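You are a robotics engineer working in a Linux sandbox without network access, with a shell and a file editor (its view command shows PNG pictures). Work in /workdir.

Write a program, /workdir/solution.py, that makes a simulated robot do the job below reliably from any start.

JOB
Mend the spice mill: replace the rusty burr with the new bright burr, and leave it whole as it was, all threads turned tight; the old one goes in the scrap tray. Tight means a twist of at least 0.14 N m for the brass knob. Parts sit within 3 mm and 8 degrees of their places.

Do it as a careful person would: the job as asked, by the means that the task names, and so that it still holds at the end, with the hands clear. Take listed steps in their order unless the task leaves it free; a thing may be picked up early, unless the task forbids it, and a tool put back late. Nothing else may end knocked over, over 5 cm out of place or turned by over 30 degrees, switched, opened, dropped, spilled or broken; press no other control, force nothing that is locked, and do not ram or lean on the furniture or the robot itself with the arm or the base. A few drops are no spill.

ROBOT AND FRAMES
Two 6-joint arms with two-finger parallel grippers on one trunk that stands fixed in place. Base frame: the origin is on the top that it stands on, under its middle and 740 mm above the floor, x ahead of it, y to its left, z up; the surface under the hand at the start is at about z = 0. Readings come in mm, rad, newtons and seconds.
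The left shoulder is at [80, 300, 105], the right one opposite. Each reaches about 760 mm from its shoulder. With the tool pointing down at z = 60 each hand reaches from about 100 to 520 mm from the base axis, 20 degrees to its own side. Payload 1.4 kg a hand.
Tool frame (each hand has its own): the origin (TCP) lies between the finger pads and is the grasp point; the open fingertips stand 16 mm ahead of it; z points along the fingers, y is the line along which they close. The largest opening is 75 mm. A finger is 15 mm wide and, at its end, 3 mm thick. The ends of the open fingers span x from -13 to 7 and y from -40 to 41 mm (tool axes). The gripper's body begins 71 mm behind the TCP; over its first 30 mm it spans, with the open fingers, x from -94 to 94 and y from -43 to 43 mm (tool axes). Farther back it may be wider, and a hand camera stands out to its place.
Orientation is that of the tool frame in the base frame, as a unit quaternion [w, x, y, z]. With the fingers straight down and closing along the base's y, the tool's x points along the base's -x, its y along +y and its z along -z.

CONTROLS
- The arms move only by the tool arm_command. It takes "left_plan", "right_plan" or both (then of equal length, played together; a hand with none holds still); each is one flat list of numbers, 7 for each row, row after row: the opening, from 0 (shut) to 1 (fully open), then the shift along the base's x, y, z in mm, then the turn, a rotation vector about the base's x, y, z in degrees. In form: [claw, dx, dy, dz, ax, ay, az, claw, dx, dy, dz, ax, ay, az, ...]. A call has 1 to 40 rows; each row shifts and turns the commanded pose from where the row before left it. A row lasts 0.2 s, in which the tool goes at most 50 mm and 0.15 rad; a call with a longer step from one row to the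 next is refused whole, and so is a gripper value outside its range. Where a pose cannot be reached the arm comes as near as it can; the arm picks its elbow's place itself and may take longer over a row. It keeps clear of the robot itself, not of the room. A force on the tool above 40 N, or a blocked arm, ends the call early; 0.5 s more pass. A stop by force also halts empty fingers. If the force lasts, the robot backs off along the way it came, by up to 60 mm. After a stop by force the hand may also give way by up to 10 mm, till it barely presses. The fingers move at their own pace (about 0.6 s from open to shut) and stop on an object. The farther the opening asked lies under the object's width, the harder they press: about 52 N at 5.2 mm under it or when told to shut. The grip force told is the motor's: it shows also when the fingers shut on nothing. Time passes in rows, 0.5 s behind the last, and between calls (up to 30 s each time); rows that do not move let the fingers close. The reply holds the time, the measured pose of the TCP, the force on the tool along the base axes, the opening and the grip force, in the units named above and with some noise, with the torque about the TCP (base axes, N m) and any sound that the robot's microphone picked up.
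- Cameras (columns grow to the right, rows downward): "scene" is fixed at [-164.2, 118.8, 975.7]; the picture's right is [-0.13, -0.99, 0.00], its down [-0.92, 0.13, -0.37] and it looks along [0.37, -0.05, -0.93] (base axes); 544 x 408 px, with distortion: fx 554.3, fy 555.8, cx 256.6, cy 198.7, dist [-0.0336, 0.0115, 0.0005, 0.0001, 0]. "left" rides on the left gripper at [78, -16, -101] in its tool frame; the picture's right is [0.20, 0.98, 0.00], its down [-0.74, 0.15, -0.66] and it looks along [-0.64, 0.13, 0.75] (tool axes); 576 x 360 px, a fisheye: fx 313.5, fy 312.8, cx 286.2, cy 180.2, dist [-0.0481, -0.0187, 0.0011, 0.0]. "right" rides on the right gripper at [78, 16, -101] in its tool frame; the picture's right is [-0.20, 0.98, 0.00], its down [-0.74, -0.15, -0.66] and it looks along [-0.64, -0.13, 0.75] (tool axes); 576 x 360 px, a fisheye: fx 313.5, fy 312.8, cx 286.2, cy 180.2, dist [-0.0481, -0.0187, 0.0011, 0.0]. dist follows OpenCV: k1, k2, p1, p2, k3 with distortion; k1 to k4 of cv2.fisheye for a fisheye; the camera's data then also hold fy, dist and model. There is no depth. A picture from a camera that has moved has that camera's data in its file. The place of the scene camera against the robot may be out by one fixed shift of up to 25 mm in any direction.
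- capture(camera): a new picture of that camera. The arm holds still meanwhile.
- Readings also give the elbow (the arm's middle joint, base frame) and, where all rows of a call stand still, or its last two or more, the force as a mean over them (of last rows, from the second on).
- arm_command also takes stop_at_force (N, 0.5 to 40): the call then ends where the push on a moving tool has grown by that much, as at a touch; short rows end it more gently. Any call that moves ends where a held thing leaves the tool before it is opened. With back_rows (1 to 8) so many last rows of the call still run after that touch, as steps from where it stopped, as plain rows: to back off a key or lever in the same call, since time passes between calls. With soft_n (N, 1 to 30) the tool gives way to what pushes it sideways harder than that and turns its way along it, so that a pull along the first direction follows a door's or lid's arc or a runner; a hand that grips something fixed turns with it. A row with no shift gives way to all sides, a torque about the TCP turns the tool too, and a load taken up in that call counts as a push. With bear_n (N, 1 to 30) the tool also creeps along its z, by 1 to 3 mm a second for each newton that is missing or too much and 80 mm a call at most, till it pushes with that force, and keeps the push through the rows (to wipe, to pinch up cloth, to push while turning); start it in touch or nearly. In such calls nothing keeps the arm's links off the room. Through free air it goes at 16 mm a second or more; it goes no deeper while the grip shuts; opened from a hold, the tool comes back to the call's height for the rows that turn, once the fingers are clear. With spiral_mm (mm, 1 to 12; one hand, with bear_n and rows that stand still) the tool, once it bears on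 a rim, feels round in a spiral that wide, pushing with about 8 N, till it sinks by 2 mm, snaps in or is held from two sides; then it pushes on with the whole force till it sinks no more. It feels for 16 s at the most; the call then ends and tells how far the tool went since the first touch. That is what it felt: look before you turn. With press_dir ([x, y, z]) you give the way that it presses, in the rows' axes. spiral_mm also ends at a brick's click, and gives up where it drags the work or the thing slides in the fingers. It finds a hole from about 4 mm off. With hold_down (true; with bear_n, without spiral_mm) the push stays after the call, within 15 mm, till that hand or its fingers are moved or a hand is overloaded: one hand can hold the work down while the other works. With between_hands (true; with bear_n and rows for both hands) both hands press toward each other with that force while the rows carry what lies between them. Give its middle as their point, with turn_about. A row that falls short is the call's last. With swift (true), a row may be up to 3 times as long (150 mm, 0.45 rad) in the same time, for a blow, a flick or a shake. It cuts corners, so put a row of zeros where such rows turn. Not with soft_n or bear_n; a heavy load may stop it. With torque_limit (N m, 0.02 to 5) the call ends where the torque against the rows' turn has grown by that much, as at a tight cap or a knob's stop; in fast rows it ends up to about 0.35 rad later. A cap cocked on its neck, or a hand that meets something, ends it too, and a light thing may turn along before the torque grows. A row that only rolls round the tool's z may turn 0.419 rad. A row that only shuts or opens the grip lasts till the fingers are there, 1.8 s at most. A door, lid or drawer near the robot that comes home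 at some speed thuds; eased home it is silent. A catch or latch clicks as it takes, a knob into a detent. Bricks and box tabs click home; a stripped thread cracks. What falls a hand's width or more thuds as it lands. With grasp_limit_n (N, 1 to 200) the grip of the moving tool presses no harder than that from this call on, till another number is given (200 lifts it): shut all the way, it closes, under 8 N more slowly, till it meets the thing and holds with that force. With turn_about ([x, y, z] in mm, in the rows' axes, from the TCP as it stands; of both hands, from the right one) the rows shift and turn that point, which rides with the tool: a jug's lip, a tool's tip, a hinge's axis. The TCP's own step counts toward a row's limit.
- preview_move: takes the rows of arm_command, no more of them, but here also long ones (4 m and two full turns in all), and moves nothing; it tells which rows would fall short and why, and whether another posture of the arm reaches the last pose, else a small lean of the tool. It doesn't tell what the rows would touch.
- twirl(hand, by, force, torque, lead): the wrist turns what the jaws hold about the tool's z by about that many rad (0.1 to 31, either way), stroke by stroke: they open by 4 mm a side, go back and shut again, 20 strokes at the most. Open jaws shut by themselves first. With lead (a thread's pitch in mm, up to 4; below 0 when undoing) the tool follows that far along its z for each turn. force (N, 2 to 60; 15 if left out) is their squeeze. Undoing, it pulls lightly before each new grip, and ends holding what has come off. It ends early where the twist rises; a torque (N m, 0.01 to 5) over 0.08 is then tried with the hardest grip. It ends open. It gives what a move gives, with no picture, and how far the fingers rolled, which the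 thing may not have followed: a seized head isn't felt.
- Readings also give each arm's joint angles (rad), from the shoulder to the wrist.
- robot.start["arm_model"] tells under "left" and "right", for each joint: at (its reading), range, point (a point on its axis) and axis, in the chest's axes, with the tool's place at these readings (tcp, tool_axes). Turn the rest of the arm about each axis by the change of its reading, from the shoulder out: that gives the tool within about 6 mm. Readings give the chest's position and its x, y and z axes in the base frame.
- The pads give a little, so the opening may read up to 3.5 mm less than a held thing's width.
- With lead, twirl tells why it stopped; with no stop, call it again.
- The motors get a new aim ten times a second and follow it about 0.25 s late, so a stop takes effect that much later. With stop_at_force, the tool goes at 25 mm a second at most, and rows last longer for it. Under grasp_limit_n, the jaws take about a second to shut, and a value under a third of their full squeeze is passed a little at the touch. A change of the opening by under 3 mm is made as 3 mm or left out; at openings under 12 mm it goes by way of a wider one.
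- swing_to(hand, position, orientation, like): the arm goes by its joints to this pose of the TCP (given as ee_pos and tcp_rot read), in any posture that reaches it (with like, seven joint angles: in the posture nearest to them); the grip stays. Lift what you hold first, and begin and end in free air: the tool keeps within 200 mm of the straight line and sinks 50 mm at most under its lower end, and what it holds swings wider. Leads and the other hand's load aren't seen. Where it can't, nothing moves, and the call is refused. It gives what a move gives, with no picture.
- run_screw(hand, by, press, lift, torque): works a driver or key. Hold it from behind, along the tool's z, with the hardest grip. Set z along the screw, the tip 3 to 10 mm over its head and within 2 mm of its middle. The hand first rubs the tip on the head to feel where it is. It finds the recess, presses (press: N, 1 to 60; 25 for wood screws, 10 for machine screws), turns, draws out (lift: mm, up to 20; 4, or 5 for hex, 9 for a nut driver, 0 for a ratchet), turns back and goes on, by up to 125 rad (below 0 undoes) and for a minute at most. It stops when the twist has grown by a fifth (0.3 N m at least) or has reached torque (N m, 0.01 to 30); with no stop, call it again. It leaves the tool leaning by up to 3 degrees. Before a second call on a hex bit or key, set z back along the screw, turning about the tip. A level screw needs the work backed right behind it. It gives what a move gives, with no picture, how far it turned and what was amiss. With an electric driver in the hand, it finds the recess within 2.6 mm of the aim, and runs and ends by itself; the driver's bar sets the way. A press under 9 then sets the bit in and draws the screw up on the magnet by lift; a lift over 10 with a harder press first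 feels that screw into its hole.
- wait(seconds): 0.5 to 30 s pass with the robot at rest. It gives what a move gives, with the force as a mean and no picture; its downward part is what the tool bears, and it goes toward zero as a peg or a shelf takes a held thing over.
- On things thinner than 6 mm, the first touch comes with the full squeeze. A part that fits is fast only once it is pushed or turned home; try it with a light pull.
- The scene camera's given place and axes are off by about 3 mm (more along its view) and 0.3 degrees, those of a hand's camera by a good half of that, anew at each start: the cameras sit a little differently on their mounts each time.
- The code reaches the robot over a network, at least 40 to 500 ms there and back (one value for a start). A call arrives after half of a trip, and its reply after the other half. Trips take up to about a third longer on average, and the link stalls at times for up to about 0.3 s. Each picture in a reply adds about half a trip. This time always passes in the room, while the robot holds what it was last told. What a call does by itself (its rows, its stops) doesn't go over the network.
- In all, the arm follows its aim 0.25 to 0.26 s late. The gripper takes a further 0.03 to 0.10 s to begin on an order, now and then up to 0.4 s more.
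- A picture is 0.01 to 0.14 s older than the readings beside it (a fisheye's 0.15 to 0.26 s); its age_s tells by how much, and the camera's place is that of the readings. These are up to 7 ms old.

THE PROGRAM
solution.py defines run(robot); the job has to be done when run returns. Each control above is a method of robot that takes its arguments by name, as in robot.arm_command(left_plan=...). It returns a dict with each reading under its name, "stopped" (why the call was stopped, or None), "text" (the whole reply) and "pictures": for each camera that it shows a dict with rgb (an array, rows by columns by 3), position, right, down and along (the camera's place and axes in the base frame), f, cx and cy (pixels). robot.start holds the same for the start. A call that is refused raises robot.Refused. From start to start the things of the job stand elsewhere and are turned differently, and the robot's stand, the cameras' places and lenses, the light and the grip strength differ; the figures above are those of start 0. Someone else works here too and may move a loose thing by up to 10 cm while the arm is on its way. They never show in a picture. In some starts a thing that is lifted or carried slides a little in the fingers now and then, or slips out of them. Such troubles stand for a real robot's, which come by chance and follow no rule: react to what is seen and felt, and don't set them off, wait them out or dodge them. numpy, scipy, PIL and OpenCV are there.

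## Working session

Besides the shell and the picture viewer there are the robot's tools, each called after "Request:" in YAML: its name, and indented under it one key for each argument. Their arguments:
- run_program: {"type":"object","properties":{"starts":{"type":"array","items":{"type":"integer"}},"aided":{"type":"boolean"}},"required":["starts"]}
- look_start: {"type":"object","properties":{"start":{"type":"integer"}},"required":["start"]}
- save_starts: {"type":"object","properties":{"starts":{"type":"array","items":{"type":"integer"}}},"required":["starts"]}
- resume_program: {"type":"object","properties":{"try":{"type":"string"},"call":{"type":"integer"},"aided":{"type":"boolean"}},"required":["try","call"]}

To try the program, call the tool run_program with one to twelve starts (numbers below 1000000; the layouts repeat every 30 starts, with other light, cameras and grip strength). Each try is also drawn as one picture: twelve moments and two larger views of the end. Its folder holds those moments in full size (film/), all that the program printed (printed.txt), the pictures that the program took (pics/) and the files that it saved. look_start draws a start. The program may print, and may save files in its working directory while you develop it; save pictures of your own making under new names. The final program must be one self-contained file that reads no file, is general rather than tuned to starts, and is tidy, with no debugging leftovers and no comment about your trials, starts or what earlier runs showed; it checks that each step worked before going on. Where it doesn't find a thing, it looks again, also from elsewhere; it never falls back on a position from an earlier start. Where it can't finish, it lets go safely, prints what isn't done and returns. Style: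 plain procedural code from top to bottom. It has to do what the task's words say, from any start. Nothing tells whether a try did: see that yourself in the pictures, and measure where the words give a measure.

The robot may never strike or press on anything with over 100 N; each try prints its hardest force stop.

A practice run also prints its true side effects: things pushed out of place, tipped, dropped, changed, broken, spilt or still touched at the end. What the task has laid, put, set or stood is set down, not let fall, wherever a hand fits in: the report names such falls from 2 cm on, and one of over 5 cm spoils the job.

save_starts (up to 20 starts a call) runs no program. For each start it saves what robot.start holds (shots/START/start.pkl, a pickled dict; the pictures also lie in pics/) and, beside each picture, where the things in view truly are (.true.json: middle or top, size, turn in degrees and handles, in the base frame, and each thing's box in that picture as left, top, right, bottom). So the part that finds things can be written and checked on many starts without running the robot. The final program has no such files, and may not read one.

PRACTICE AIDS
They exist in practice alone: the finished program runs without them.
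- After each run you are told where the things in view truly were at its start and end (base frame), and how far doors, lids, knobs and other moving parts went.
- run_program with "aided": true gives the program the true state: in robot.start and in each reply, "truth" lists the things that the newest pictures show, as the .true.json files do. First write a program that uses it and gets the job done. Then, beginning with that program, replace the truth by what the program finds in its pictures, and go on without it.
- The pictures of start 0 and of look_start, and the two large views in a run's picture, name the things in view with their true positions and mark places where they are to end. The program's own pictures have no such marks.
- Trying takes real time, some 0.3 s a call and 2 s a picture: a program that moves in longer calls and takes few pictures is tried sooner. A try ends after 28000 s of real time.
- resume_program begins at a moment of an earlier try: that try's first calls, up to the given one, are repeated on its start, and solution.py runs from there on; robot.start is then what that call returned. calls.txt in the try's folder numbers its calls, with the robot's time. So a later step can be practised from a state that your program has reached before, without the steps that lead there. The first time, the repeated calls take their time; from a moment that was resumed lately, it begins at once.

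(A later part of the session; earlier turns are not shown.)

```bash
cd /workdir; cat dev/c_shapes.py dev/d_vision.py dev/e_calib.py
```

```text
# ---------------------------------------------------------------- shapes, as unions of convex solids

def solid(points):
    points = np.asarray(points, float)
    return SimpleNamespace(corners=points, planes=np.unique(ConvexHull(points).equations.round(5), axis=0),
                           mark=np.ptp(points, axis=0).min() < 0.1)


def turned(*profile, at=(0, 0)):
    """A solid of revolution from (radius, height) pairs."""
    a = np.arange(36) * np.pi / 18
    return solid(np.vstack([np.c_[at[0] + r * np.cos(a), at[1] + r * np.sin(a), np.full(36, z)]
                            for r, z in profile]))


def block(xs, ys, zs):
    return solid([(x, y, z) for x in xs for y in ys for z in zs])


def ring(radius, z):
    """A mark: an edge that lies on a face."""
    return turned((radius, z - 0.01), (radius, z))


def square(half, z):
    return block((-half, half), (-half, half), (z - 0.01, z))


def placed(shape, T):
    out = []
    for piece in shape:
        normals = piece.planes[:, :3] @ T[:3, :3].T
        out.append(SimpleNamespace(corners=apply(T, piece.corners), mark=piece.mark,
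                                   planes=np.c_[normals, piece.planes[:, 3] - normals @ T[:3, 3]]))
    return out


def gripper(gap):
    """Both fingers, then the body, in the tool's axes."""
    tip = np.array([[5.8, 0.1, 15.6], [6.4, 2.7, 15.7], [-4.6, 0.1, 15.6], [-4.6, 2.1, 15.6]])
    knee = np.array([[6.7, 7.5, -12.1], [6.7, 0.4, -12.1], [-17.8, 0.1, 1.1], [-17.8, 4.1, 1.1]])
    root = np.array([[7.3, 20.7, -45.2], [7, 22, -55], [7, 2, -55], [-52, 2.1, -41.1], [-52, 14, -41.1]])
    fingers = [solid((np.vstack(part) + (0, gap / 2, 0)) * (1, side, 1))
               for side in (1, -1) for part in ((tip, knee), (knee, root))]
    return fingers + [block((-90, 10), (-62, 62), (-100, -52))]


# The mill's frame lies on its axis, level with the rim; its spout points along -x.
RIM = 78.0
MILL = placed([turned((46, 0), (46, 4.3), (28, 12)), turned((28, 12), (27.5, 42.5)),
               turned((27.5, 42.5), (52, 74.7), (52, 78)), block((-12, 12), (-64, 64), (0, 4.2)),
               solid([(x, y, z) for x, z in ((-25, 24.4), (-57.4, 11.2), (-28.8, 33.5), (-61.1, 20.3))
                      for y in (-12.2, 12.2)])], shift(z=-RIM))
# The loose parts' frames lie on their axes, at their feet.
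KNOB = [turned((14.9, 6), (14.9, 16.5), (13.3, 20)), turned((10, 0), (10, 6)), ring(13.1, 20), ring(4.35, 20)]
CRANK = [block((-14, 14), (-14, 14), (0, 8.2)), block((14, 77), (-6.8, 6.8), (0, 4.8)), square(7.7, 8.2),
         turned((5.2, 4.8), (11.9, 22.3), (11.9, 35), (4.8, 41), at=(70, 0))]
BURR = [turned((17.5, 0), (17.5, 5.5), (11.8, 24)), turned((11.1, 24), (11.1, 62)), block((-7.5, 7.5), (-7.5, 7.5), (62, 72)),
        ring(4.5, 72), square(7.4, 72), ring(11.1, 62)]
SHAFT = [turned((3.9, 42 - RIM), (3.9, 124 - RIM))]
BURR_SEAT, CRANK_SEAT, KNOB_SEAT = 42.0, 104.0, 114.0


# ---------------------------------------------------------------- pictures

def project(view, points):
    """Pixels of points that are given in the camera's axes."""
    lens, k = view.lens, view.lens["dist"]
    x, y, z = points[..., 0], points[..., 1], points[..., 2]
    if lens["model"] == "fisheye":
        r = np.hypot(x, y) + 1e-9
        t = np.arctan2(r, z)
        s = t * (1 + k[0] * t ** 2 + k[1] * t ** 4 + k[2] * t ** 6 + k[3] * t ** 8) / r
        u, v = x * s, y * s
    else:
        x, y = x / z, y / z
        r2 = x * x + y * y
        s = 1 + k[0] * r2 + k[1] * r2 ** 2 + k[4] * r2 ** 3
        u = x * s + 2 * k[2] * x * y + k[3] * (r2 + 2 * x * x)
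        v = y * s + 2 * k[3] * x * y + k[2] * (r2 + 2 * y * y)
    return np.stack([lens["f"] * u + lens["cx"], lens["fy"] * v + lens["cy"]], -1)


def pixels(view, points):
    return project(view, apply(inv(view.camera), points))


def sight_lines(view, uv):
    """Unit directions, in the base axes, of the lines of sight through pixels."""
    lens = view.lens
    K = np.array([[lens["f"], 0, lens["cx"]], [0, lens["fy"], lens["cy"]], [0, 0, 1]])
    undistort = cv2.fisheye.undistortPoints if lens["model"] == "fisheye" else cv2.undistortPoints
    flat = undistort(np.asarray(uv, float).reshape(-1, 1, 2), K, np.array(lens["dist"], float)).reshape(-1, 2)
    return unit(np.c_[flat, np.ones(len(flat))]) @ view.camera[:3, :3].T


def at_height(view, uv, z):
    lines, eye = sight_lines(view, uv), view.camera[:3, 3]
    return eye + lines * ((z - eye[2]) / np.minimum(lines[:, 2:], -1e-3))


def lookup(image, uv):
    uv = np.asarray(uv, np.float32)
    flat = uv.reshape(-1, uv.shape[-2], 2)
    out = np.concatenate([cv2.remap(image, flat[k:k + 30000], None, cv2.INTER_LINEAR, borderMode=cv2.BORDER_REPLICATE)
                          for k in range(0, len(flat), 30000)])
    return out.reshape(uv.shape[:-1] + image.shape[2:])


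def in_picture(view, uv, margin=4):
    height, width = view.rgb.shape[:2]
    inside = (uv[..., 0] > margin) & (uv[..., 0] < width - margin) & (uv[..., 1] > margin) & (uv[..., 1] < height - margin)
    if view.lens["model"] == "fisheye":
        inside &= np.hypot(uv[..., 0] - view.lens["cx"], uv[..., 1] - view.lens["cy"]) < 290
    return inside


def entry(piece, eye, points, grow):
    """How far along the way from eye to each point the grown piece begins (inf where it is missed)."""
    start = piece.planes[:, :3] @ eye + piece.planes[:, 3] - grow
    slope = (points - eye) @ piece.planes[:, :3].T
    with np.errstate(divide="ignore", invalid="ignore"):
        t = -start / slope
    enter, leave = np.where(slope < 0, t, 0).max(1), np.where(slope >= 0, t, np.inf).min(1)
    return np.where(enter < leave, enter, np.inf)


def outline(view, shape, T, others=(), spacing=2.0):
    """Visible points of the contours of a shape at T: in its own axes, as pixels, with outward normals."""
    to_camera, eye = inv(view.camera) @ T, apply(inv(T), view.camera[:3, 3])
    points, along, owner = [], [], []
    for k, piece in enumerate(shape):
        seen = apply(to_camera, piece.corners)
        flat = view.lens["f"] * seen[:, :2] / np.maximum(seen[:, 2:], 5)
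        loop = cv2.convexHull(flat.astype(np.float32), returnPoints=False).ravel()
        loop = np.r_[loop, loop[0]]
        run = np.r_[0, np.cumsum(np.linalg.norm(np.diff(project(view, seen[loop]), axis=0), axis=1) + 1e-6)]
        stops = np.arange(min(spacing, run[-1]) / 2, run[-1], spacing)
        edge = np.searchsorted(run, stops) - 1
        way = np.diff(piece.corners[loop], axis=0)[edge]
        points.append(piece.corners[loop[edge]] + way * ((stops - run[edge]) / np.diff(run)[edge])[:, None])
        along.append(unit(way))
        owner.append(np.full(len(stops), k))
    points, along, owner = np.vstack(points), np.vstack(along), np.concatenate(owner)
    uv = project(view, apply(to_camera, points))
    shown, outer = in_picture(view, uv) & (apply(to_camera, points)[:, 2] > 10), np.ones(len(points), bool)
    marks = np.array([piece.mark for piece in shape])[owner]
    for k, piece in enumerate(shape):
        if not piece.mark:
            depth = np.where(owner == k, np.inf, entry(piece, eye, points, np.where(marks, -0.3, 0.4)[:, None]))
            shown &= depth > 1
            outer &= np.isinf(depth) & ~marks
    for piece in others:
        if not piece.mark:
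            shown &= entry(piece, view.camera[:3, 3], apply(T, points), 1.0) > 1
    tangent = unit(project(view, apply(to_camera, points + 0.1 * along)) - uv)
    return SimpleNamespace(points=points[shown], uv=uv[shown], normals=np.c_[tangent[:, 1], -tangent[:, 0]][shown],
                           outer=outer[shown], owner=owner[shown], total=len(points))


def cue_edges(cue, uv, normals, reach):
    """For each contour point: where, along its normal, the cue drops most, and by how much."""
    s = np.arange(-reach - 3, reach + 3.1, 0.5)
    total = np.cumsum(lookup(cue, uv[:, None] + normals[:, None] * s[:, None]), axis=1)
    drop, s = (2 * total[:, 6:-6] - total[:, :-12] - total[:, 12:]) / 6, s[6:-6] + 0.25
    best = np.argmax(drop * np.exp(-(s / reach) ** 2 / 4), axis=1)
    return s[best], drop[np.arange(len(best)), best]


def colour_edges(rgb, uv, normals):
    """For each contour point: the nearby step in colour, to a fraction of a pixel, and its size."""
    s = np.arange(-3.5, 3.6, 0.25)
    line = lookup(rgb, uv[:, None] + normals[:, None] * s[:, None])
    step = line[:, 2:8].mean(1) - line[:, -8:-2].mean(1)
    level, s = np.einsum("nsk,nk->ns", line, unit(step)), s[2:-2]
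    slope = np.maximum(level[:, :-4] - level[:, 4:], 0)
    peak = s[np.argmax(slope * np.exp(-s * s / 8), axis=1)]
    slope = np.maximum(slope - 0.4 * slope.max(1, keepdims=True), 0) * (np.abs(s - peak[:, None]) < 1.6)
    return (slope * s).sum(1) / (slope.sum(1) + 1e-9), np.linalg.norm(step, axis=1)


def edge_gradient(view, T, points, normals):
    """How each contour point moves along its normal as the shape at T shifts and turns."""
    to_camera, world = inv(view.camera), apply(T, points)
    uv = project(view, apply(to_camera, world))
    slope = np.stack([((project(view, apply(to_camera, world + 0.01 * e)) - uv) * normals).sum(1) * 100
                      for e in np.eye(3)], 1)
    return uv, np.c_[slope, np.cross(world - T[:3, 3], slope)]


def ramp(x, low, high):
    return np.clip((x - low) / (high - low), 0, 1).astype(np.float32)


def new_view(picture, camera, hidden):
    """A picture with its colours judged against the table's, which fills most of it."""
    view = SimpleNamespace(lens=picture, rgb=picture["rgb"].astype(np.float32), camera=camera, hidden=hidden)
    height, width = view.rgb.shape[:2]
    grid = np.stack(np.meshgrid(np.arange(width), np.arange(height)), -1)
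    cover = np.zeros((height, width), np.uint8)
    for piece in hidden:
        corners = piece.corners
        dense = np.vstack([corners[:, None] + (corners - corners[:, None]) * t for t in (0, 0.25, 0.5)])
        cv2.fillConvexPoly(cover, cv2.convexHull(pixels(view, dense.reshape(-1, 3)).astype(np.int32)), 1)
    view.free = (cv2.dilate(cover, np.ones((7, 7))) == 0) & in_picture(view, grid, 0)
    spots = grid[::6, ::6][view.free[::6, ::6]]
    ground = at_height(view, spots, 0)
    near = np.hypot(ground[:, 0] - 150, ground[:, 1] / 2) < 250
    spots = spots[near] if near.sum() > 200 else spots
    logs = np.log(cv2.GaussianBlur(view.rgb, (0, 0), 0.7) + 8)
    channels = np.dstack([logs.mean(2), logs[..., 0] - logs[..., 1], logs[..., 1] - logs[..., 2]])
    light, red, yellow = np.moveaxis(channels - np.median(channels[spots[:, 1], spots[:, 0]], axis=0), 2, 0)
    view.light, view.red, view.yellow = light, red, yellow
    view.cues = {"red": ramp(red, 0.15, 0.45) * ramp(yellow, 0.45, 0.2),
                 "brass": ramp(yellow, 0.3, 0.6),
                 "black": ramp(light, -0.6, -1.0) * ramp(red, 0.35, 0.15) * ramp(yellow, 0.45, 0.25)}
    return view


def fit(view, parts, T, spread, reaches, others=()):
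    """Moves the frame T of parts, (shape, cue) pairs, till their contours lie on the picture's edges.

    spread is how far T may be out (mm, degrees); reaches (pixels) are the searches, from wide to fine.
    """
    first, prior = T, np.diag(1 / np.r_[spread[:3], np.radians(spread[3:])] ** 2)
    for reach in reaches:
        points, normals, targets, weights = [], [], [], []
        for k, (shape, cue) in enumerate(parts):
            around = [piece for j, part in enumerate(parts) if j != k for piece in placed(part[0], T)]
            line = outline(view, shape, T, [*view.hidden, *others, *around], 2.0 if reach < 6 else 4.0)
            if len(line.uv) == 0:
                continue
            if cue is None or reach < 3:
                offset, contrast = colour_edges(view.rgb, line.uv, line.normals)
                weight = ramp(contrast, 4, 25)
            else:
                offset, drop = cue_edges(view.cues[cue], line.uv, line.normals, reach)
                weight = ramp(drop, 0.2, 0.5) * line.outer
            points.append(line.points)
            normals.append(line.normals)
            targets.append(line.uv + line.normals * offset[:, None])
            weights.append(weight)
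        if not points:
            return SimpleNamespace(T=first, information=prior, count=0, support=0.0)
        points, normals, targets, weights = (np.concatenate(x) for x in (points, normals, targets, weights))
        noise = max(0.5, reach / 4)
        for _ in range(4):
            uv, J = edge_gradient(view, T, points, normals)
            miss = ((targets - uv) * normals).sum(1)
            w = weights / (1 + (miss / noise) ** 2) / (2 * noise) ** 2
            information = J.T @ (J * w[:, None]) + prior
            T = displaced(T, np.linalg.solve(information, J.T @ (w * miss) - prior @ difference(first, T)))
    return SimpleNamespace(T=T, information=information, count=len(miss),
                           support=float(np.mean((np.abs(miss) < 1.5 * noise) & (weights > 0.2))))


def slide(view, parts, T, span, others=(), stride=2):
    """Shifts T across the line of sight, by up to span pixels, to where the parts' contours suit their cues best."""
    steps = np.arange(-span, span + 1, stride)
    shifts = np.stack(np.meshgrid(steps, steps), -1).reshape(-1, 1, 2)
    score = np.zeros(len(shifts))
    for shape, cue in parts:
        line = outline(view, shape, T, others, 5.0)
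        uv, out = line.uv[line.outer], line.normals[line.outer] * 3
        if len(uv):
            image = cv2.blur(view.cues[cue] * view.free, (3, 3))
            score += (lookup(image, uv - out + shifts) - lookup(image, uv + out + shifts)).sum(1)
    eye = view.camera[:3, 3]
    line = sight_lines(view, pixels(view, T[:3, 3]) + shifts[np.argmax(score)])[0]
    return frame(T[:3, :3], eye + line * np.linalg.norm(T[:3, 3] - eye))


# ---------------------------------------------------------------- looking, and learning where the hands truly are

def look(arm):
    picture = arm.robot.capture(camera=arm.side)["pictures"][arm.side]
    axes = Rotation.from_matrix(np.array([picture["right"], picture["down"], picture["along"]]).T).as_matrix()
    q = inverse(arm, frame(axes, picture["position"]) @ inv(CAMERA_MOUNT[arm.side]), arm.q)
    if q is not None:
        arm.q = q
    view = new_view(picture, pose(arm) @ arm.mount, placed(gripper(arm.gap), pose(arm)))
    view.arm, view.q, view.tool = arm, arm.q, pose(arm)
    return view


def renew(view):
    """Brings a picture's place up to date with the calibration."""
    tool = pose(view.arm, view.q)
    view.hidden = placed(view.hidden, tool @ inv(view.tool))
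    view.tool, view.camera = tool, tool @ view.arm.mount


def calibrate_mount(view):
    """Finds how the camera sits on its mount from the outline of the open fingers."""
    bare = SimpleNamespace(**{**vars(view), "hidden": view.hidden[4:], "camera": view.camera})
    found = fit(bare, [(gripper(view.arm.gap)[:4], "black")], view.tool, (2.5, 2.5, 2.5, 0.1, 0.1, 0.1), (14, 10, 7, 4, 2, 2))
    if found.support < 0.5:
        return False
    view.arm.mount = inv(found.T) @ view.camera
    renew(view)
    return True


def on_mill(job, z, yaw=0.0):
    """A frame on the mill's axis at height z."""
    return shift(*job.mill[:2, 3], z) @ spin(yaw)


def sight_mill(job, view, others=(), knob_on=False, span=16):
    """Fits the mill into a picture and improves the calibration by it; tells whether it was seen well."""
    parts = [(MILL, "red")] + [(placed(KNOB[:1], shift(z=KNOB_SEAT - RIM)), "brass")] * knob_on
    T = slide(view, parts, job.mill, span)
    moved = T @ inv(job.mill)
    found = fit(view, parts, T, (15, 15, 15, 3, 3, 5), (span * 0.6, 8, 6, 4, 2, 2), placed(others, moved))
    if found.support < 0.55 or found.count < 90:
        return False
    noise = 4 * np.linalg.inv(found.information) + np.diag(np.r_[[0.8] * 3, np.radians([0.3, 0.3, 0.6])] ** 2)
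    job.sightings.append((view.arm, view.q, inv(view.tool) @ found.T, np.linalg.inv(np.linalg.cholesky(noise))))
    arms = list(job.arms.values())

    def misfit(x):
        mill = shift(x[0], x[1], RIM) @ spin(x[2])
        offsets = {arm.side: np.radians(x[3 + 6 * k:9 + 6 * k]) for k, arm in enumerate(arms)}
        return np.concatenate([x[3:] / 1.5] + [weight @ difference(mill, forward(arm, q + offsets[arm.side])[0] @ seen)
                                               for arm, q, seen, weight in job.sightings])

    x = least_squares(misfit, np.r_[job.mill[:2, 3], heading(job.mill[:3, 0]),
                                    np.degrees(np.concatenate([arm.offsets for arm in arms]))], method="lm"
                      if len(job.sightings) else "trf").x
    job.mill = shift(x[0], x[1], RIM) @ spin(x[2])
    for k, arm in enumerate(arms):
        arm.offsets = np.radians(x[3 + 6 * k:9 + 6 * k])
    top, view.arm.trim = (0, 0, 115 - RIM), np.zeros(3)
    view.arm.trim = apply(job.mill, top) - apply(pose(view.arm, view.q) @ job.sightings[-1][2], top)
    renew(view)
    return True
```

```bash
cd /workdir; cat dev/harness.py; echo ------; cat dev/ex8.py
```

```text
# ---- development harness
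import pickle, time, traceback
np.set_printoptions(suppress=True, linewidth=200, precision=2)
LOG=[]; DBG=open('dbg.txt','w')
def dbg(*a): print(*a,file=DBG); DBG.flush()
class Tap:
    def __init__(s,robot): s._r=robot; s.start=robot.start; s.Refused=robot.Refused; s.n=0; s.truth={}; s._t(robot.start)
    def _t(s,r):
        for t in r.get('truth') or []:
            if 'centre' in t: s.truth[t['name']]=t
    def __getattr__(s,name):
        f=getattr(s._r,name)
        def g(**kw):
            r=f(**kw); s.n+=1; s._t(r); LOG.append((name,kw,r)); return r
        return g
def ang(T):
    a=Rotation.from_matrix(T[:3,:3]@np.diag([-1.,1,-1])).as_euler('ZYX',degrees=True); return np.round([a[0],-a[1],a[2]],1)
def show(arm,tag=''):
    T=pose(arm); r=arm.reply
    dbg(f"#{arm.robot.n} {tag} t={r['time_s']} p={np.round(T[:3,3],1)} a={ang(T)} F={arm.force} T={arm.torque} gap={arm.gap} g={r[arm.side+'_grip_force']} stop={r['stopped']}")
def extra(r): return [l for l in r['text'].split('\n') if not l.startswith(('left','right','chest','time_s'))]
def run(robot):
    tap=Tap(robot)
    try: main(tap)
    except Exception: dbg(traceback.format_exc()); print(traceback.format_exc()[-600:])
    finally: pickle.dump((robot.start,LOG),open('log.pkl','wb'))
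def overlay(view,items,name,sc=2):
    im=cv2.resize((255*(view.rgb[:,:,::-1]/255)**.7).astype(np.uint8),None,fx=sc,fy=sc,interpolation=cv2.INTER_CUBIC)
    for shape,T in items:
        for p in outline(view,shape,T,view.hidden,3).uv: cv2.circle(im,tuple(((p+.5)*sc).astype(int)),1,(0,255,0),-1)
    cv2.imwrite(name,im)
def aided_job(robot):
    m=robot.truth['brass knob']['centre']
    return SimpleNamespace(robot=robot,arms={s:new_arm(robot,s) for s in ('left','right')},mill=shift(m[0],m[1],RIM),sightings=[])
def facing(arm,p): return heading(np.array(p)[:2]-arm.points[0][:2])
def back(job,yaw,d,z,lean): return tool_pose(apply(on_mill(job,z,yaw),(-d,0,0)),yaw,lean)
def tr(robot,*names): return ' '.join(f"{n.split()[-1] if 'burr' not in n else n}:{robot.truth[n]['centre']} y{robot.truth[n]['yaw']} t{robot.truth[n]['tilt']}" for n in names)
def arc(arm,T,degrees,rise=0.,axis=None,step=7.):
    n=int(abs(degrees)/step)+1; q=arm.q; path=[]
    for k in range(1,n+1):
        q=joints_for(arm,axis@shift(z=rise*k/n)@spin(degrees*k/n)@inv(axis)@T,q,0); path.append(q)
    return path
def jmove(arm,T):
    q=joints_for(arm,T)
    if q is None: q=joints_for(arm,T,np.array([arm.q[0],0,1.7,1.2,1.56,0]))
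    n=int(np.abs(q-arm.q).max()/.09)+1
    follow(arm,[arm.q+(q-arm.q)*k/n for k in range(1,n+1)])
def save(job,name):
    arms={s:{k:v for k,v in vars(a).items() if k not in('robot','reply')} for s,a in job.arms.items()}
    j={k:v for k,v in vars(job).items() if k not in('robot','arms','sightings')}
    pickle.dump((arms,j,[(s[0].side,*s[1:]) for s in job.sightings]),open(name+'.pkl','wb')); dbg('saved',name,'at call',job.robot.n)
def restore(robot,path):
    arms,j,si=pickle.load(open(path,'rb')); job=SimpleNamespace(robot=robot,arms={s:SimpleNamespace(robot=robot,**a) for s,a in arms.items()},**j)
    job.sightings=[(job.arms[s[0]],*s[1:]) for s in si]
    for a in job.arms.values(): take_reading(a,robot.start); a.lead=getattr(a,'lead',np.zeros(6))
    return job
VIEWS=[]
def keep(arm,tag,job):
    v=look(arm); VIEWS.append(dict(tag=tag,side=arm.side,pic=v.lens,tool=v.tool,mount=arm.mount,gap=arm.gap,mill=job.mill,truth=dict(arm.robot.truth),other=[(pose(a),a.gap) for a in job.arms.values() if a is not arm][0])); pickle.dump(VIEWS,open('views.pkl','wb')); return v
def inhand(job,arm,parts,H,tag,hide=()):
    v=keep(arm,tag,job); f=fit(v,parts,v.tool@H,(3,3,3,3,3,6),(8,6,4,2,2,2)); H2=inv(v.tool)@f.T
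    g=fit(v,[(MILL,'red')],job.mill,(3,3,3,.5,.5,1),(6,4,2,2),[p for s,_ in parts for p in placed(s,f.T)]+list(hide))
    rel=shift(z=RIM)@inv(g.T)@f.T
    dbg(tag,'H',H2[:3,3],'sup',round(f.support,2),'rel',rel[:3,3],'axis',np.degrees(rel[:2,2]),'yaw',round(heading(rel[:3,0]),1),'mill',difference(job.mill,g.T)[:3],round(g.support,2),g.count)
    overlay(v,[(s,f.T) for s,_ in parts]+[(MILL,g.T)],f'o{len(VIEWS)}.png')
    return H2,g.T
------
def main(robot):
    job=aided_job(robot); arm=job.arms['left']; eye=job.arms['right']; az=facing(arm,job.mill[:3,3]); ez=facing(eye,job.mill[:3,3])
    M0=job.mill.copy()
    def where(name): return apply(job.mill@inv(M0),robot.truth[name]['centre'])
    cr=lambda: placed(CRANK,on_mill(job,104,-90))
    for a,z in ((eye,ez),(arm,az)):
        move(a,tool_pose((280,240*np.sign(-z),180),z/2,15)); v=look(a); calibrate_mount(v)
        for dy,d,zz,l in ((0,90,180,15),(30,50,180,10),(-30,50,180,10)):
            move(a,back(job,z+dy,d,zz,l)); v=keep(a,'cal',job); ok=sight_mill(job,v,cr(),True,30)
        if a is eye: move(eye,back(job,40,150,150,35))
    set_opening(arm,42); y0=az-80
    move(arm,back(job,y0,0,155,0),1); v=look(arm); ok=sight_mill(job,v,cr(),True)
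    z=133
    for s in range(30):
        move(arm,back(job,y0,0,z,0),1.5); set_opening(arm,0,grasp_limit_n=30)
        T=pose(arm); y=ang(T)[0]; path=arc(arm,back(job,y,0,z,0),az+80-y,.5,on_mill(job,0))
        follow(arm,path+straight(arm,shift(z=5)@pose(arm,path[-1]),2,path[-1])); show(arm,'stroke'); look(arm); dbg(tr(robot,'brass knob'))
        if pose(arm)[2,3]-T[2,3]>3.5: break
        follow(arm,straight(arm,shift(z=-1)@pose(arm),2))
        set_opening(arm,42)
        z=robot.truth['brass knob']['centre'][2]+9
        follow(arm,arc(arm,back(job,az+80,0,z,0),-160,0,on_mill(job,0)))
    move(arm,back(job,az+80,0,155,0)); keep(arm,'knob held',job); keep(eye,'knob held',job)
    move(arm,back(job,az,0,155,0)); keep(arm,'knob held',job); keep(eye,'knob held',job); save(job,'s1')
    P=np.array([340,200,0.]); y=facing(arm,P)
    move(arm,back(job,az,20,175,10)); keep(arm,'knob held',job)
    jmove(arm,tool_pose(P+[0,0,130],y,10)); move(arm,tool_pose(P+[0,0,40],y,0)); keep(arm,'knob held',job)
    for z in (24,20,16,12): follow(arm,straight(arm,tool_pose(P+[0,0,z],y,0),3)); show(arm,f'down {z}')
    follow(arm,straight(arm,shift(z=.5)@pose(arm))); set_opening(arm,45); keep(arm,'knob down',job)
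    move(arm,tool_pose(P+[0,0,60],y,0)); keep(arm,'knob down',job); move(arm,tool_pose(P+[0,0,140],y,10)); keep(arm,'knob down',job); dbg(tr(robot,'brass knob'))
    jmove(arm,back(job,az,40,175,10)); keep(arm,'no knob',job)
    for d,z,l in ((20,160,0),(70,150,30)):
        move(arm,back(job,-90,d,z,l)); keep(arm,'no knob',job)
    move(arm,back(job,-90,0,150,0),1); v=keep(arm,'no knob',job); sight_mill(job,v,cr()); move(arm,back(job,-90,0,121,0),1); keep(arm,'no knob',job); keep(eye,'no knob',job)
    set_opening(arm,0); show(arm,'crank grip'); keep(arm,'crank held',job)
    move(arm,back(job,-90,0,155,0),stride=5); show(arm); keep(arm,'crank held',job); keep(eye,'crank held',job); dbg(tr(robot,'mill crank','rusty burr')); save(job,'s2')
    P=np.array([330,300,0.]); y=-40
    move(arm,back(job,-90,20,175,10)); jmove(arm,tool_pose(P+[0,0,130],y,10)); move(arm,tool_pose(P+[0,0,40],y,0)); keep(arm,'crank held',job)
    for z in (22,18,14,10): follow(arm,straight(arm,tool_pose(P+[0,0,z],y,0),3)); show(arm,f'down {z}')
    follow(arm,straight(arm,shift(z=.5)@pose(arm))); set_opening(arm,45); keep(arm,'crank down',job)
    move(arm,tool_pose(P+[0,0,60],y,0)); keep(arm,'crank down',job);  move(arm,tool_pose(P+[0,0,70],y+60,10)); keep(arm,'crank down',job); move(arm,tool_pose(P+[0,0,140],y,10)); keep(arm,'crank down',job); dbg(tr(robot,'mill crank'))
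    jmove(arm,back(job,az,40,175,20)); keep(arm,'no crank',job)
    move(arm,back(job,az,0,150,25),1); v=keep(arm,'no crank',job); sight_mill(job,v,placed(BURR,on_mill(job,42)))
    move(arm,back(job,az,-5,104,25),1); keep(arm,'no crank',job); keep(eye,'no crank',job)
    set_opening(arm,0); show(arm,'burr grip'); keep(arm,'rusty held',job)
    for z in (130,160,185,205):
        move(arm,back(job,az,-5,z,25),stride=8); show(arm); keep(arm,'rusty held',job); keep(eye,'rusty held',job)
    dbg(tr(robot,'rusty burr')); save(job,'s3')
    move(eye,tool_pose((280,-280,180),10,15))
    P=where('scrap tray')*[1,1,0]; y=facing(arm,P)
    move(arm,tool_pose(P+[0,0,205],y,25)); keep(arm,'rusty held',job); move(arm,tool_pose(P+[0,0,90],y,25)); keep(arm,'rusty held',job)
    for z in (72,68,64,60): follow(arm,straight(arm,tool_pose(P+[0,0,z],y,25),3)); show(arm,f'down {z}')
    follow(arm,straight(arm,shift(z=.5)@pose(arm))); set_opening(arm,55); move(arm,tool_pose(P+[0,0,120],y,25)); keep(arm,'rusty down',job); move(arm,tool_pose(P+[0,0,200],y,25)); dbg(tr(robot,'rusty burr'))
    jmove(arm,back(job,az,40,180,15)); keep(arm,'shaft',job); move(arm,back(job,az,70,160,35)); keep(arm,'shaft',job);  move(arm,back(job,az,10,160,5)); keep(arm,'shaft',job)
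    P=where('bright burr')*[1,1,0]; y=facing(arm,P); move(arm,back(job,az,40,180,15)); jmove(arm,tool_pose(P+[0,0,170],y,15))
    for z,l in ((130,5),(105,25),(62,25)):
        move(arm,tool_pose(P+[0,0,z],y,l)@shift(-4),1); keep(arm,'bright',job)
    set_opening(arm,0); show(arm,'grip'); keep(arm,'bright held',job); move(arm,tool_pose(P+[0,0,205],y,25)); keep(arm,'bright held',job); dbg(tr(robot,'bright burr'))
    move(eye,back(job,40,150,150,35))
    move(arm,back(job,az,-4,205,25),1); keep(arm,'bright held',job); keep(eye,'bright held',job); dbg(tr(robot,'bright burr')); save(job,'s4')
```

```bash
cd /workdir; for f in dev/ex10.py dev/ex13.py dev/ex14.py tmp/core.py tmp/lay.py tmp/vm.py tmp/mont.py tmp/zoom.py; do echo "### $f"; cat $f; done; python3 tmp/lay.py | head -70
```

```text
### dev/ex10.py
def main(robot):
    job=restore(robot,'/workdir/runs/011_start4/s3.pkl'); arm=job.arms['left']; eye=job.arms['right']; az=facing(arm,job.mill[:3,3])
    H=inv(pose(arm))@on_mill(job,147,-85); B=[(BURR,None)]
    for k in range(2): H,M=inhand(job,arm,B,H,'burr')
    def go(z,dx=0,dy=0,yaw=-90): return shift(dx,dy)@on_mill(job,z,yaw)@inv(H)
    def foot(): T=shift(z=RIM)@inv(job.mill)@pose(arm)@H; return np.r_[T[:3,3],heading(T[:3,0])]
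    move(arm,go(130),.6); follow(arm,straight(arm,go(115),2)); show(arm,f'{foot()}'); follow(arm,straight(arm,go(50),6)); show(arm,f'{foot()}')
    for z in (43,39,35): follow(arm,straight(arm,go(z),3)); show(arm,f'z {z} {foot()}')
    follow(arm,straight(arm,shift(z=.5)@pose(arm))); set_opening(arm,45); move(arm,back(job,az,15,160,15)); keep(arm,'burr on',job); dbg(tr(robot,'rusty burr'))
    C=[(CRANK[:2],'black'),(CRANK[2:],None)]; T=shift(329,303,0)@spin(-40)
    jmove(arm,T@tool_pose((0,0,120),0,10)); move(arm,T@tool_pose((0,0,45),0,0),1.5)
    v=keep(arm,'crank',job); T=slide(v,C[:1],T,20); f=fit(v,C,T,(5,5,2,.5,.5,6),(8,6,4,2,2)); T=f.T; dbg('crank',T[:3,3],heading(T[:3,0]),f.support)
    T=shift(*T[:3,3])@spin(heading(T[:3,0])); move(arm,T@tool_pose((0,0,25),0,0),1); move(arm,T@tool_pose((0,0,17),0,0),1); show(arm); set_opening(arm,0,grasp_limit_n=40); show(arm,'grip')
    H=inv(pose(arm))@T; move(arm,shift(z=25)@pose(arm),stride=10); H,_=inhand(job,arm,C,H,'crank'); move(arm,T@tool_pose((0,0,130),0,10)); jmove(arm,back(job,-90,20,175,10))
    move(arm,go(130),1); hide=placed(BURR,on_mill(job,42)); H,_=inhand(job,arm,C,H,'crank',hide); job.H=H; save(job,'s5')
    for dx,dy,a in ((0,0,0),(1.2,0,0),(0,1.2,0),(0,0,5),(-2,0,0),(0,-2,0),(0,0,-10)):
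        y=robot.truth['rusty burr']['yaw']+a
        move(arm,go(118,dx,dy,y),.6); dbg('--- try',dx,dy,a,'foot',foot(),tr(robot,'rusty burr','mill crank')); H,_=inhand(job,arm,C,H,'crank',hide)
        for z in (112,107,102): follow(arm,straight(arm,go(z,dx,dy,y),2)); show(arm,f'z {z} foot {foot()}')
        H2,_=inhand(job,arm,C,H,'down',hide); dbg(tr(robot,'rusty burr','mill crank'))
        if foot()[2]>109:
            take_reading(arm,robot.arm_command(left_plan=[0,0,0,0,0,0,0]*3,bear_n=6,spiral_mm=4)); arm.slack=np.zeros(6); show(arm,f'spiral foot {foot()}'); dbg(extra(arm.reply))
            H2,_=inhand(job,arm,C,H,'spiral',hide); dbg(tr(robot,'rusty burr','mill crank'))
        follow(arm,straight(arm,shift(z=120-foot()[2])@pose(arm),4)); H=H2
### dev/ex13.py
def main(robot):
    job=restore(robot,'/workdir/runs/013_start4/s5.pkl'); arm=job.arms['left']; H=job.H
    C=[(CRANK[:2],'black'),(CRANK[2:],None)]; hide=placed(BURR,on_mill(job,42))
    def foot(): T=shift(z=RIM)@inv(job.mill)@pose(arm)@H; return np.r_[T[:3,3],heading(T[:3,0])]
    set_opening(arm,0,grasp_limit_n=200)
    v=look(arm); dbg(sight_mill(job,v,hide+placed(CRANK,v.tool@H)),arm.trim)
    rng=np.random.default_rng(2); sx=sy=-1
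    for k in range(20):
        mode='abcd'[k%4]
        e=rng.uniform(-.8,.8,2); a=rng.uniform(-1,1)*2.5; y=robot.truth['rusty burr']['yaw']+a; t=8 if mode in 'ab' else 0; d=2.3 if t else 0
        def go(d,z,t): return on_mill(job,z,y)@shift(sx*d+e[0],sy*d+e[1])@frame(rot(np.radians([-sy*t,sx*t,0])))@inv(H)
        u=spin(y)[:3,:3]@unit(np.array([-sx,-sy,0]))
        move(arm,go(d,122,t),1); o=foot()
        if mode in 'ab':
            S=[(go(d,113.5,t),-3*UP,4),(go(d,113.5,t),-4*UP,2),(go(-1.2,112,t),5*u-4*UP,8),(go(-1,107,4),3*u-5*UP,6),(go(0,104,0),-6*UP,6)]
            push(arm,S,.7*(mode=='b'))
        if mode=='c':
            push(arm,[(go(0,114,0),-2*UP,4)]); show(arm,f'foot {foot()}')
            if foot()[2]>110: take_reading(arm,robot.arm_command(left_plan=[0,0,0,0,0,0,0]*3,bear_n=4,spiral_mm=12)); dbg(extra(arm.reply))
        if mode=='d':
            S=[(go(0,114,0),-2*UP,4)]+[(go(0,113,0),-3*UP+(1+j/6)*np.array([np.cos(j*.9),np.sin(j*.9),0]),1) for j in range(28)]+[(go(0,104,0),-5*UP,5)]
            push(arm,S,.8)
        f=foot(); dbg(mode,e,round(a,1),'from',o,'to',f,'IN' if f[2]<106 else '',arm.force)
        follow(arm,straight(arm,shift(z=12)@pose(arm),4)); follow(arm,straight(arm,shift(z=128-foot()[2])@pose(arm),4))
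        H,_=inhand(job,arm,C,H,'up',hide); look(arm) if 0 else 0
        dbg('     ',tr(robot,'rusty burr','mill crank'))
### dev/ex14.py
def main(robot):
    job=restore(robot,'/workdir/runs/011_start4/s1.pkl'); arm=job.arms['left']; az=facing(arm,job.mill[:3,3])
    assert arm.gap>20
    K=[(KNOB,'brass')]; hide=placed(BURR,on_mill(job,42))+placed(CRANK,on_mill(job,104,-90))
    H=inv(back(job,0,0,19,0))@on_mill(job,0)
    def foot(): T=shift(z=RIM)@inv(job.mill)@pose(arm)@H; return np.r_[T[:3,3],ang(pose(arm))[0]]
    move(arm,back(job,az+90,0,152,0),1)
    v=look(arm); dbg(sight_mill(job,v,hide+placed(KNOB,v.tool@H)),arm.trim)
    H,_=inhand(job,arm,K,H,'knob',hide); H=frame(np.diag([-1.,1,-1]),H[:3,3])
    def go(z,y,e=(0,0)): return shift(*e)@on_mill(job,z,y)@inv(H)
    def turn(z0,z1,y0,y1,F,e=(0,0)):
        n=int(abs(y1-y0)/7.5)+1
        return [(go(z0+(z1-z0)*k/n,y0+(y1-y0)*k/n,e),F*UP,1) for k in range(1,n+1)]
    first=(0.,0.)
    for e in (first,(1.5,0),(0,-1.5),(-2,0),(0,2.5),(0,0)):
        move(arm,go(128,az+90,e),.8); dbg('--- try',e,foot(),tr(robot,'brass knob'))
        push(arm,[(go(123.5,az+90,e),-3*UP,5),(go(123.5,az+90,e),-3*UP,2)]); show(arm,f'touch {foot()}'); z=foot()[2]
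        push(arm,turn(z,z-.6,az+90,az-90,-3,e)); show(arm,f'turned {foot()}'); look(arm); dbg(tr(robot,'brass knob'))
        z=foot()[2]; push(arm,[(go(z+2,az-90,e),2*UP,5)]); show(arm,f'pull {foot()}')
        if e==(0,0) and e is not first: break
        push(arm,turn(z,z+1,az-90,az+100,2,e)); show(arm,f'back {foot()}'); push(arm,[(go(130,az+95,e),0*UP,5)]); show(arm,f'up {foot()}')
        H2,_=inhand(job,arm,K,H,'knob',hide); H=frame(H[:3,:3],H2[:3,3])
        if foot()[2]<126: break
    assert foot()[2]<123.5
    push(arm,[(go(z,az-90),-1*UP,3)]); set_opening(arm,42); look(arm); dbg(tr(robot,'brass knob')); save(job,'s7')
    H=inv(back(job,0,0,19,0))@on_mill(job,0)
    for s in range(14):
        z=robot.truth['brass knob']['centre'][2]-10
        follow(arm,arc(arm,go(z,az-90),180,0,on_mill(job,0))); move(arm,go(z,az+90),1.5); set_opening(arm,0,grasp_limit_n=10); show(arm,'grip')
        st=follow(arm,arc(arm,go(z,az+90),-180,-.6,on_mill(job,0)),torque_limit=.15); show(arm,f'stroke {foot()}'); dbg(extra(arm.reply)); look(arm); dbg(tr(robot,'brass knob','mill crank'))
        if st: break
        set_opening(arm,42)
    save(job,'s8'); set_opening(arm,42); z=114; move(arm,shift(z=0)@pose(arm)); y=foot()[3]
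    follow(arm,arc(arm,go(z,y),az+60-y,0,on_mill(job,0))); move(arm,go(z,az+60),1.5); set_opening(arm,0,grasp_limit_n=200); show(arm,'grip')
    for k in range(30):
        send(arm,[[0,0,0,0,0,0,-1.5]]*2+still(arm,3)); show(arm,f'tight {3*k+3} j7 {np.degrees(arm.q[5]):.1f}'); dbg(extra(arm.reply))
        if k%3==2: look(arm); dbg(tr(robot,'brass knob','mill crank'))
### tmp/core.py
import glob, pickle
exec(''.join(open(f).read() for f in sorted(glob.glob('/workdir/dev/[a-f]_*.py'))))
np.set_printoptions(suppress=True, linewidth=200, precision=2)
def fake(start): return SimpleNamespace(start=start)
### tmp/lay.py
import pickle,json,glob,numpy as np,cv2
def layouts():
    out={}
    for d in sorted(glob.glob('/workdir/shots/*'),key=lambda d:int(d.split('/')[-1])):
        s=int(d.split('/')[-1]); L=out.setdefault(s%30,{})
        for f in glob.glob(d+'/pics/*.true.json'):
            j=json.load(open(f)); j=j if isinstance(j,list) else j.get('things',j)
            for t in j:
                if 'centre' in t: L[t['name']]=t
    return out
if __name__=='__main__':
    L=layouts(); ims=[]
    for k in range(30):
        l=L[k]; im=np.full((300,300,3),255,np.uint8); P=lambda x,y:(int(150-y*.36),int(280-x*.36))
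        for n,c in (('mill leaflet',(150,150,150)),('scrap tray',(200,100,0))):
            if n in l:
                t=l[n]; a=np.radians(t['yaw']); R=np.array([[np.cos(a),-np.sin(a)],[np.sin(a),np.cos(a)]]); pts=np.array([[1,1],[1,-1],[-1,-1],[-1,1]])*np.array(t['size'][:2])/2@R.T+t['centre'][:2]
                cv2.polylines(im,[np.array([P(*p) for p in pts])],True,c,2)
        for n,c,r in (('rusty burr',(0,0,200),52),('brass knob',(0,0,200),52),('bright burr',(0,150,0),18)):
            if n in l: cv2.circle(im,P(*l[n]['centre'][:2]),int(r*.36),c,-1)
        for p in ((0,0),(60,300),(60,-300)): cv2.circle(im,P(*p),16,(0,0,0),1)
        for x in (200,300,400): cv2.line(im,P(x,-400),P(x,-370),(0,0,0))
        cv2.putText(im,str(k),(3,16),0,.6,(0,0,0)); cv2.rectangle(im,(0,0),(299,299),(0,0,0)); ims.append(im)
        print(k,[ (l[n]['centre'][:2],l[n]['yaw']) if n in l else None for n in ('brass knob','bright burr','scrap tray','mill leaflet')])
    cv2.imwrite('tmp/m.png',np.vstack([np.hstack(ims[i:i+6]) for i in range(0,30,6)]))
### tmp/vm.py
import pickle,sys,cv2,numpy as np
# vm.py run cols scale gamma crop idx...
V=pickle.load(open(sys.argv[1]+'/views.pkl','rb')); cols=int(sys.argv[2]); sc=float(sys.argv[3]); g=float(sys.argv[4]); c=[int(x) for x in sys.argv[5].split(',')]
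ims=[]
for i in map(int,sys.argv[6:]):
    im=cv2.resize((255*(V[i]['pic']['rgb'][c[1]:c[3],c[0]:c[2],::-1]/255)**g).astype(np.uint8),None,fx=sc,fy=sc,interpolation=cv2.INTER_CUBIC)
    cv2.putText(im,f"{i} {V[i]['tag']} {V[i]['side'][0]}",(3,14),0,.5,(0,255,255)); ims.append(im)
while len(ims)%cols: ims.append(np.zeros_like(ims[0]))
cv2.imwrite('tmp/m.png',np.vstack([np.hstack(ims[i:i+cols]) for i in range(0,len(ims),cols)]))
### tmp/mont.py
import sys, cv2, numpy as np, os
# usage: mont.py out cols scale files...
out,cols,sc=sys.argv[1],int(sys.argv[2]),float(sys.argv[3])
ims=[]
for f in sys.argv[4:]:
    crop=None
    if '@' in f: f,c=f.split('@'); crop=[int(v) for v in c.split(',')]
    im=cv2.imread(f)
    if crop: im=im[crop[1]:crop[3],crop[0]:crop[2]]
    im=cv2.resize(im,None,fx=sc,fy=sc,interpolation=cv2.INTER_CUBIC if sc>1 else cv2.INTER_AREA)
    cv2.putText(im,os.path.basename(f)[:-4],(3,14),0,0.5,(0,255,255),1)
    ims.append(im)
H=max(i.shape[0] for i in ims); W=max(i.shape[1] for i in ims)
ims=[cv2.copyMakeBorder(i,0,H-i.shape[0],0,W-i.shape[1],0) for i in ims]
while len(ims)%cols: ims.append(np.zeros_like(ims[0]))
cv2.imwrite(out,np.vstack([np.hstack(ims[i:i+cols]) for i in range(0,len(ims),cols)]))
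### tmp/zoom.py
import sys, cv2, numpy as np
# zoom.py out scale gamma file@x0,y0,x1,y1 ...
out,sc,g=sys.argv[1],int(sys.argv[2]),float(sys.argv[3]); ims=[]
for f in sys.argv[4:]:
    f,c=f.split('@'); x0,y0,x1,y1=[int(v) for v in c.split(',')]
    im=cv2.imread(f)[y0:y1,x0:x1]; im=(255*(im/255.)**g).astype(np.uint8)
    im=cv2.resize(im,None,fx=sc,fy=sc,interpolation=cv2.INTER_CUBIC)
    for x in range((x0+19)//20*20,x1,20): cv2.line(im,(int((x-x0+.5)*sc),0),(int((x-x0+.5)*sc),8),(0,255,255)); cv2.putText(im,str(x),(int((x-x0)*sc)-10,20),0,0.4,(0,255,255))
    for y in range((y0+19)//20*20,y1,20): cv2.line(im,(0,int((y-y0+.5)*sc)),(8,int((y-y0+.5)*sc)),(0,255,255)); cv2.putText(im,str(y),(9,int((y-y0+.5)*sc)+4),0,0.4,(0,255,255))
    ims.append(im)
H=max(i.shape[0] for i in ims)
cv2.imwrite(out,np.hstack([cv2.copyMakeBorder(i,0,H-i.shape[0],0,4,0) for i in ims]))
0 [([135.0, 80.0], -90.0), ([243.0, 201.0], -22.0), ([158.0, -58.0], 78.0), ([436.0, 152.0], -87.0)]
1 [([235.0, -70.0], -90.0), ([262.0, 189.0], 48.0), ([324.0, -160.0], -90.0), ([530.0, -54.0], -86.0)]
2 [([235.0, 30.0], -90.0), ([112.0, 4.0], 27.0), ([255.0, -110.0], -92.0), ([571.0, 170.0], -97.0)]
3 [([235.0, 30.0], -90.0), ([152.0, 142.0], -168.0), ([187.0, -103.0], 136.0), ([492.0, -45.0], -87.0)]
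4 [([235.0, 30.0], -90.0), ([207.0, 135.0], -97.0), ([185.0, -91.0], -140.0), ([562.0, 23.0], -78.0)]
5 [([235.0, 130.0], -90.0), ([77.0, 105.0], -23.0), ([267.0, 6.0], 174.0), ([603.0, 150.0], -95.0)]
6 [([235.0, 130.0], -90.0), ([215.0, 315.0], -7.0), ([240.0, -70.0], -90.0), ([505.0, 256.0], -91.0)]
7 [([185.0, -20.0], -90.0), ([161.0, 112.0], 42.0), ([177.0, -144.0], -177.0), ([471.0, 41.0], -84.0)]
8 [([185.0, 80.0], -90.0), ([34.0, 164.0], -96.0), ([190.0, -120.0], -90.0), ([532.0, 197.0], -85.0)]
9 [([185.0, 30.0], -90.0), ([160.0, 204.0], 173.0), ([180.0, -110.0], -27.0), ([544.0, 111.0], -84.0)]
10 [([185.0, 130.0], -90.0), ([245.0, 328.0], -45.0), ([190.0, -70.0], -90.0), ([515.0, 3.0], -104.0)]
11 [([235.0, 30.0], -90.0), ([110.0, -12.0], 100.0), ([240.0, -170.0], -90.0), ([524.0, -91.0], -95.0)]
12 [([235.0, -70.0], -90.0), ([243.0, 82.0], 139.0), ([261.0, -201.0], 100.0), ([603.0, -12.0], -89.0)]
13 [([185.0, 80.0], -90.0), ([289.0, 57.0], 107.0), ([190.0, -120.0], -90.0), ([487.0, 117.0], -78.0)]
14 [([235.0, 30.0], -90.0), ([95.0, 16.0], 51.0), ([255.0, -111.0], -140.0), ([548.0, 135.0], -105.0)]
15 [([185.0, 80.0], -90.0), ([254.0, -13.0], -12.0), ([190.0, -120.0], -90.0), ([511.0, 17.0], -96.0)]
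16 [([235.0, 30.0], -90.0), ([337.0, 192.0], -127.0), ([279.0, -93.0], 117.0), ([518.0, -6.0], -94.0)]
17 [([235.0, -20.0], -90.0), ([228.0, 140.0], -116.0), ([198.0, -157.0], 95.0), ([528.0, 83.0], -73.0)]
18 [([185.0, 80.0], -90.0), ([297.0, 73.0], 78.0), ([190.0, -120.0], -90.0), ([489.0, -39.0], -86.0)]
19 [([235.0, 80.0], -90.0), ([79.0, 120.0], -71.0), ([240.0, -120.0], -90.0), ([518.0, 58.0], -107.0)]
20 [([185.0, -20.0], -90.0), ([312.0, 240.0], 52.0), ([196.0, -136.0], 9.0), ([496.0, -75.0], -84.0)]
21 [([235.0, 30.0], -90.0), ([121.0, 53.0], 96.0), ([240.0, -170.0], -90.0), ([533.0, -11.0], -75.0)]
22 [([235.0, 30.0], -90.0), ([247.0, 168.0], -33.0), ([240.0, -170.0], -90.0), ([607.0, 75.0], -87.0)]
23 [([235.0, 30.0], -90.0), ([116.0, 83.0], 159.0), ([271.0, -108.0], 115.0), ([500.0, 129.0], -101.0)]
24 [([235.0, 30.0], -90.0), ([340.0, 133.0], 100.0), ([285.0, -91.0], -58.0), ([543.0, 163.0], -82.0)]
25 [([235.0, 80.0], -90.0), ([160.0, 93.0], -67.0), ([167.0, -41.0], 120.0), ([539.0, -40.0], -81.0)]
26 [([235.0, 30.0], -90.0), ([333.0, 8.0], -116.0), ([240.0, -170.0], -90.0), ([577.0, 24.0], -104.0)]
27 [([235.0, 80.0], -90.0), ([205.0, 184.0], -99.0), ([207.0, -37.0], -24.0), ([574.0, 27.0], -78.0)]
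28 [([185.0, 80.0], -90.0), ([222.0, 210.0], -130.0), ([190.0, -120.0], -90.0), ([522.0, 184.0], -89.0)]
29 [([235.0, 30.0], -90.0), ([44.0, 130.0], 74.0), ([240.0, -170.0], -90.0), ([564.0, 155.0], -75.0)]
```

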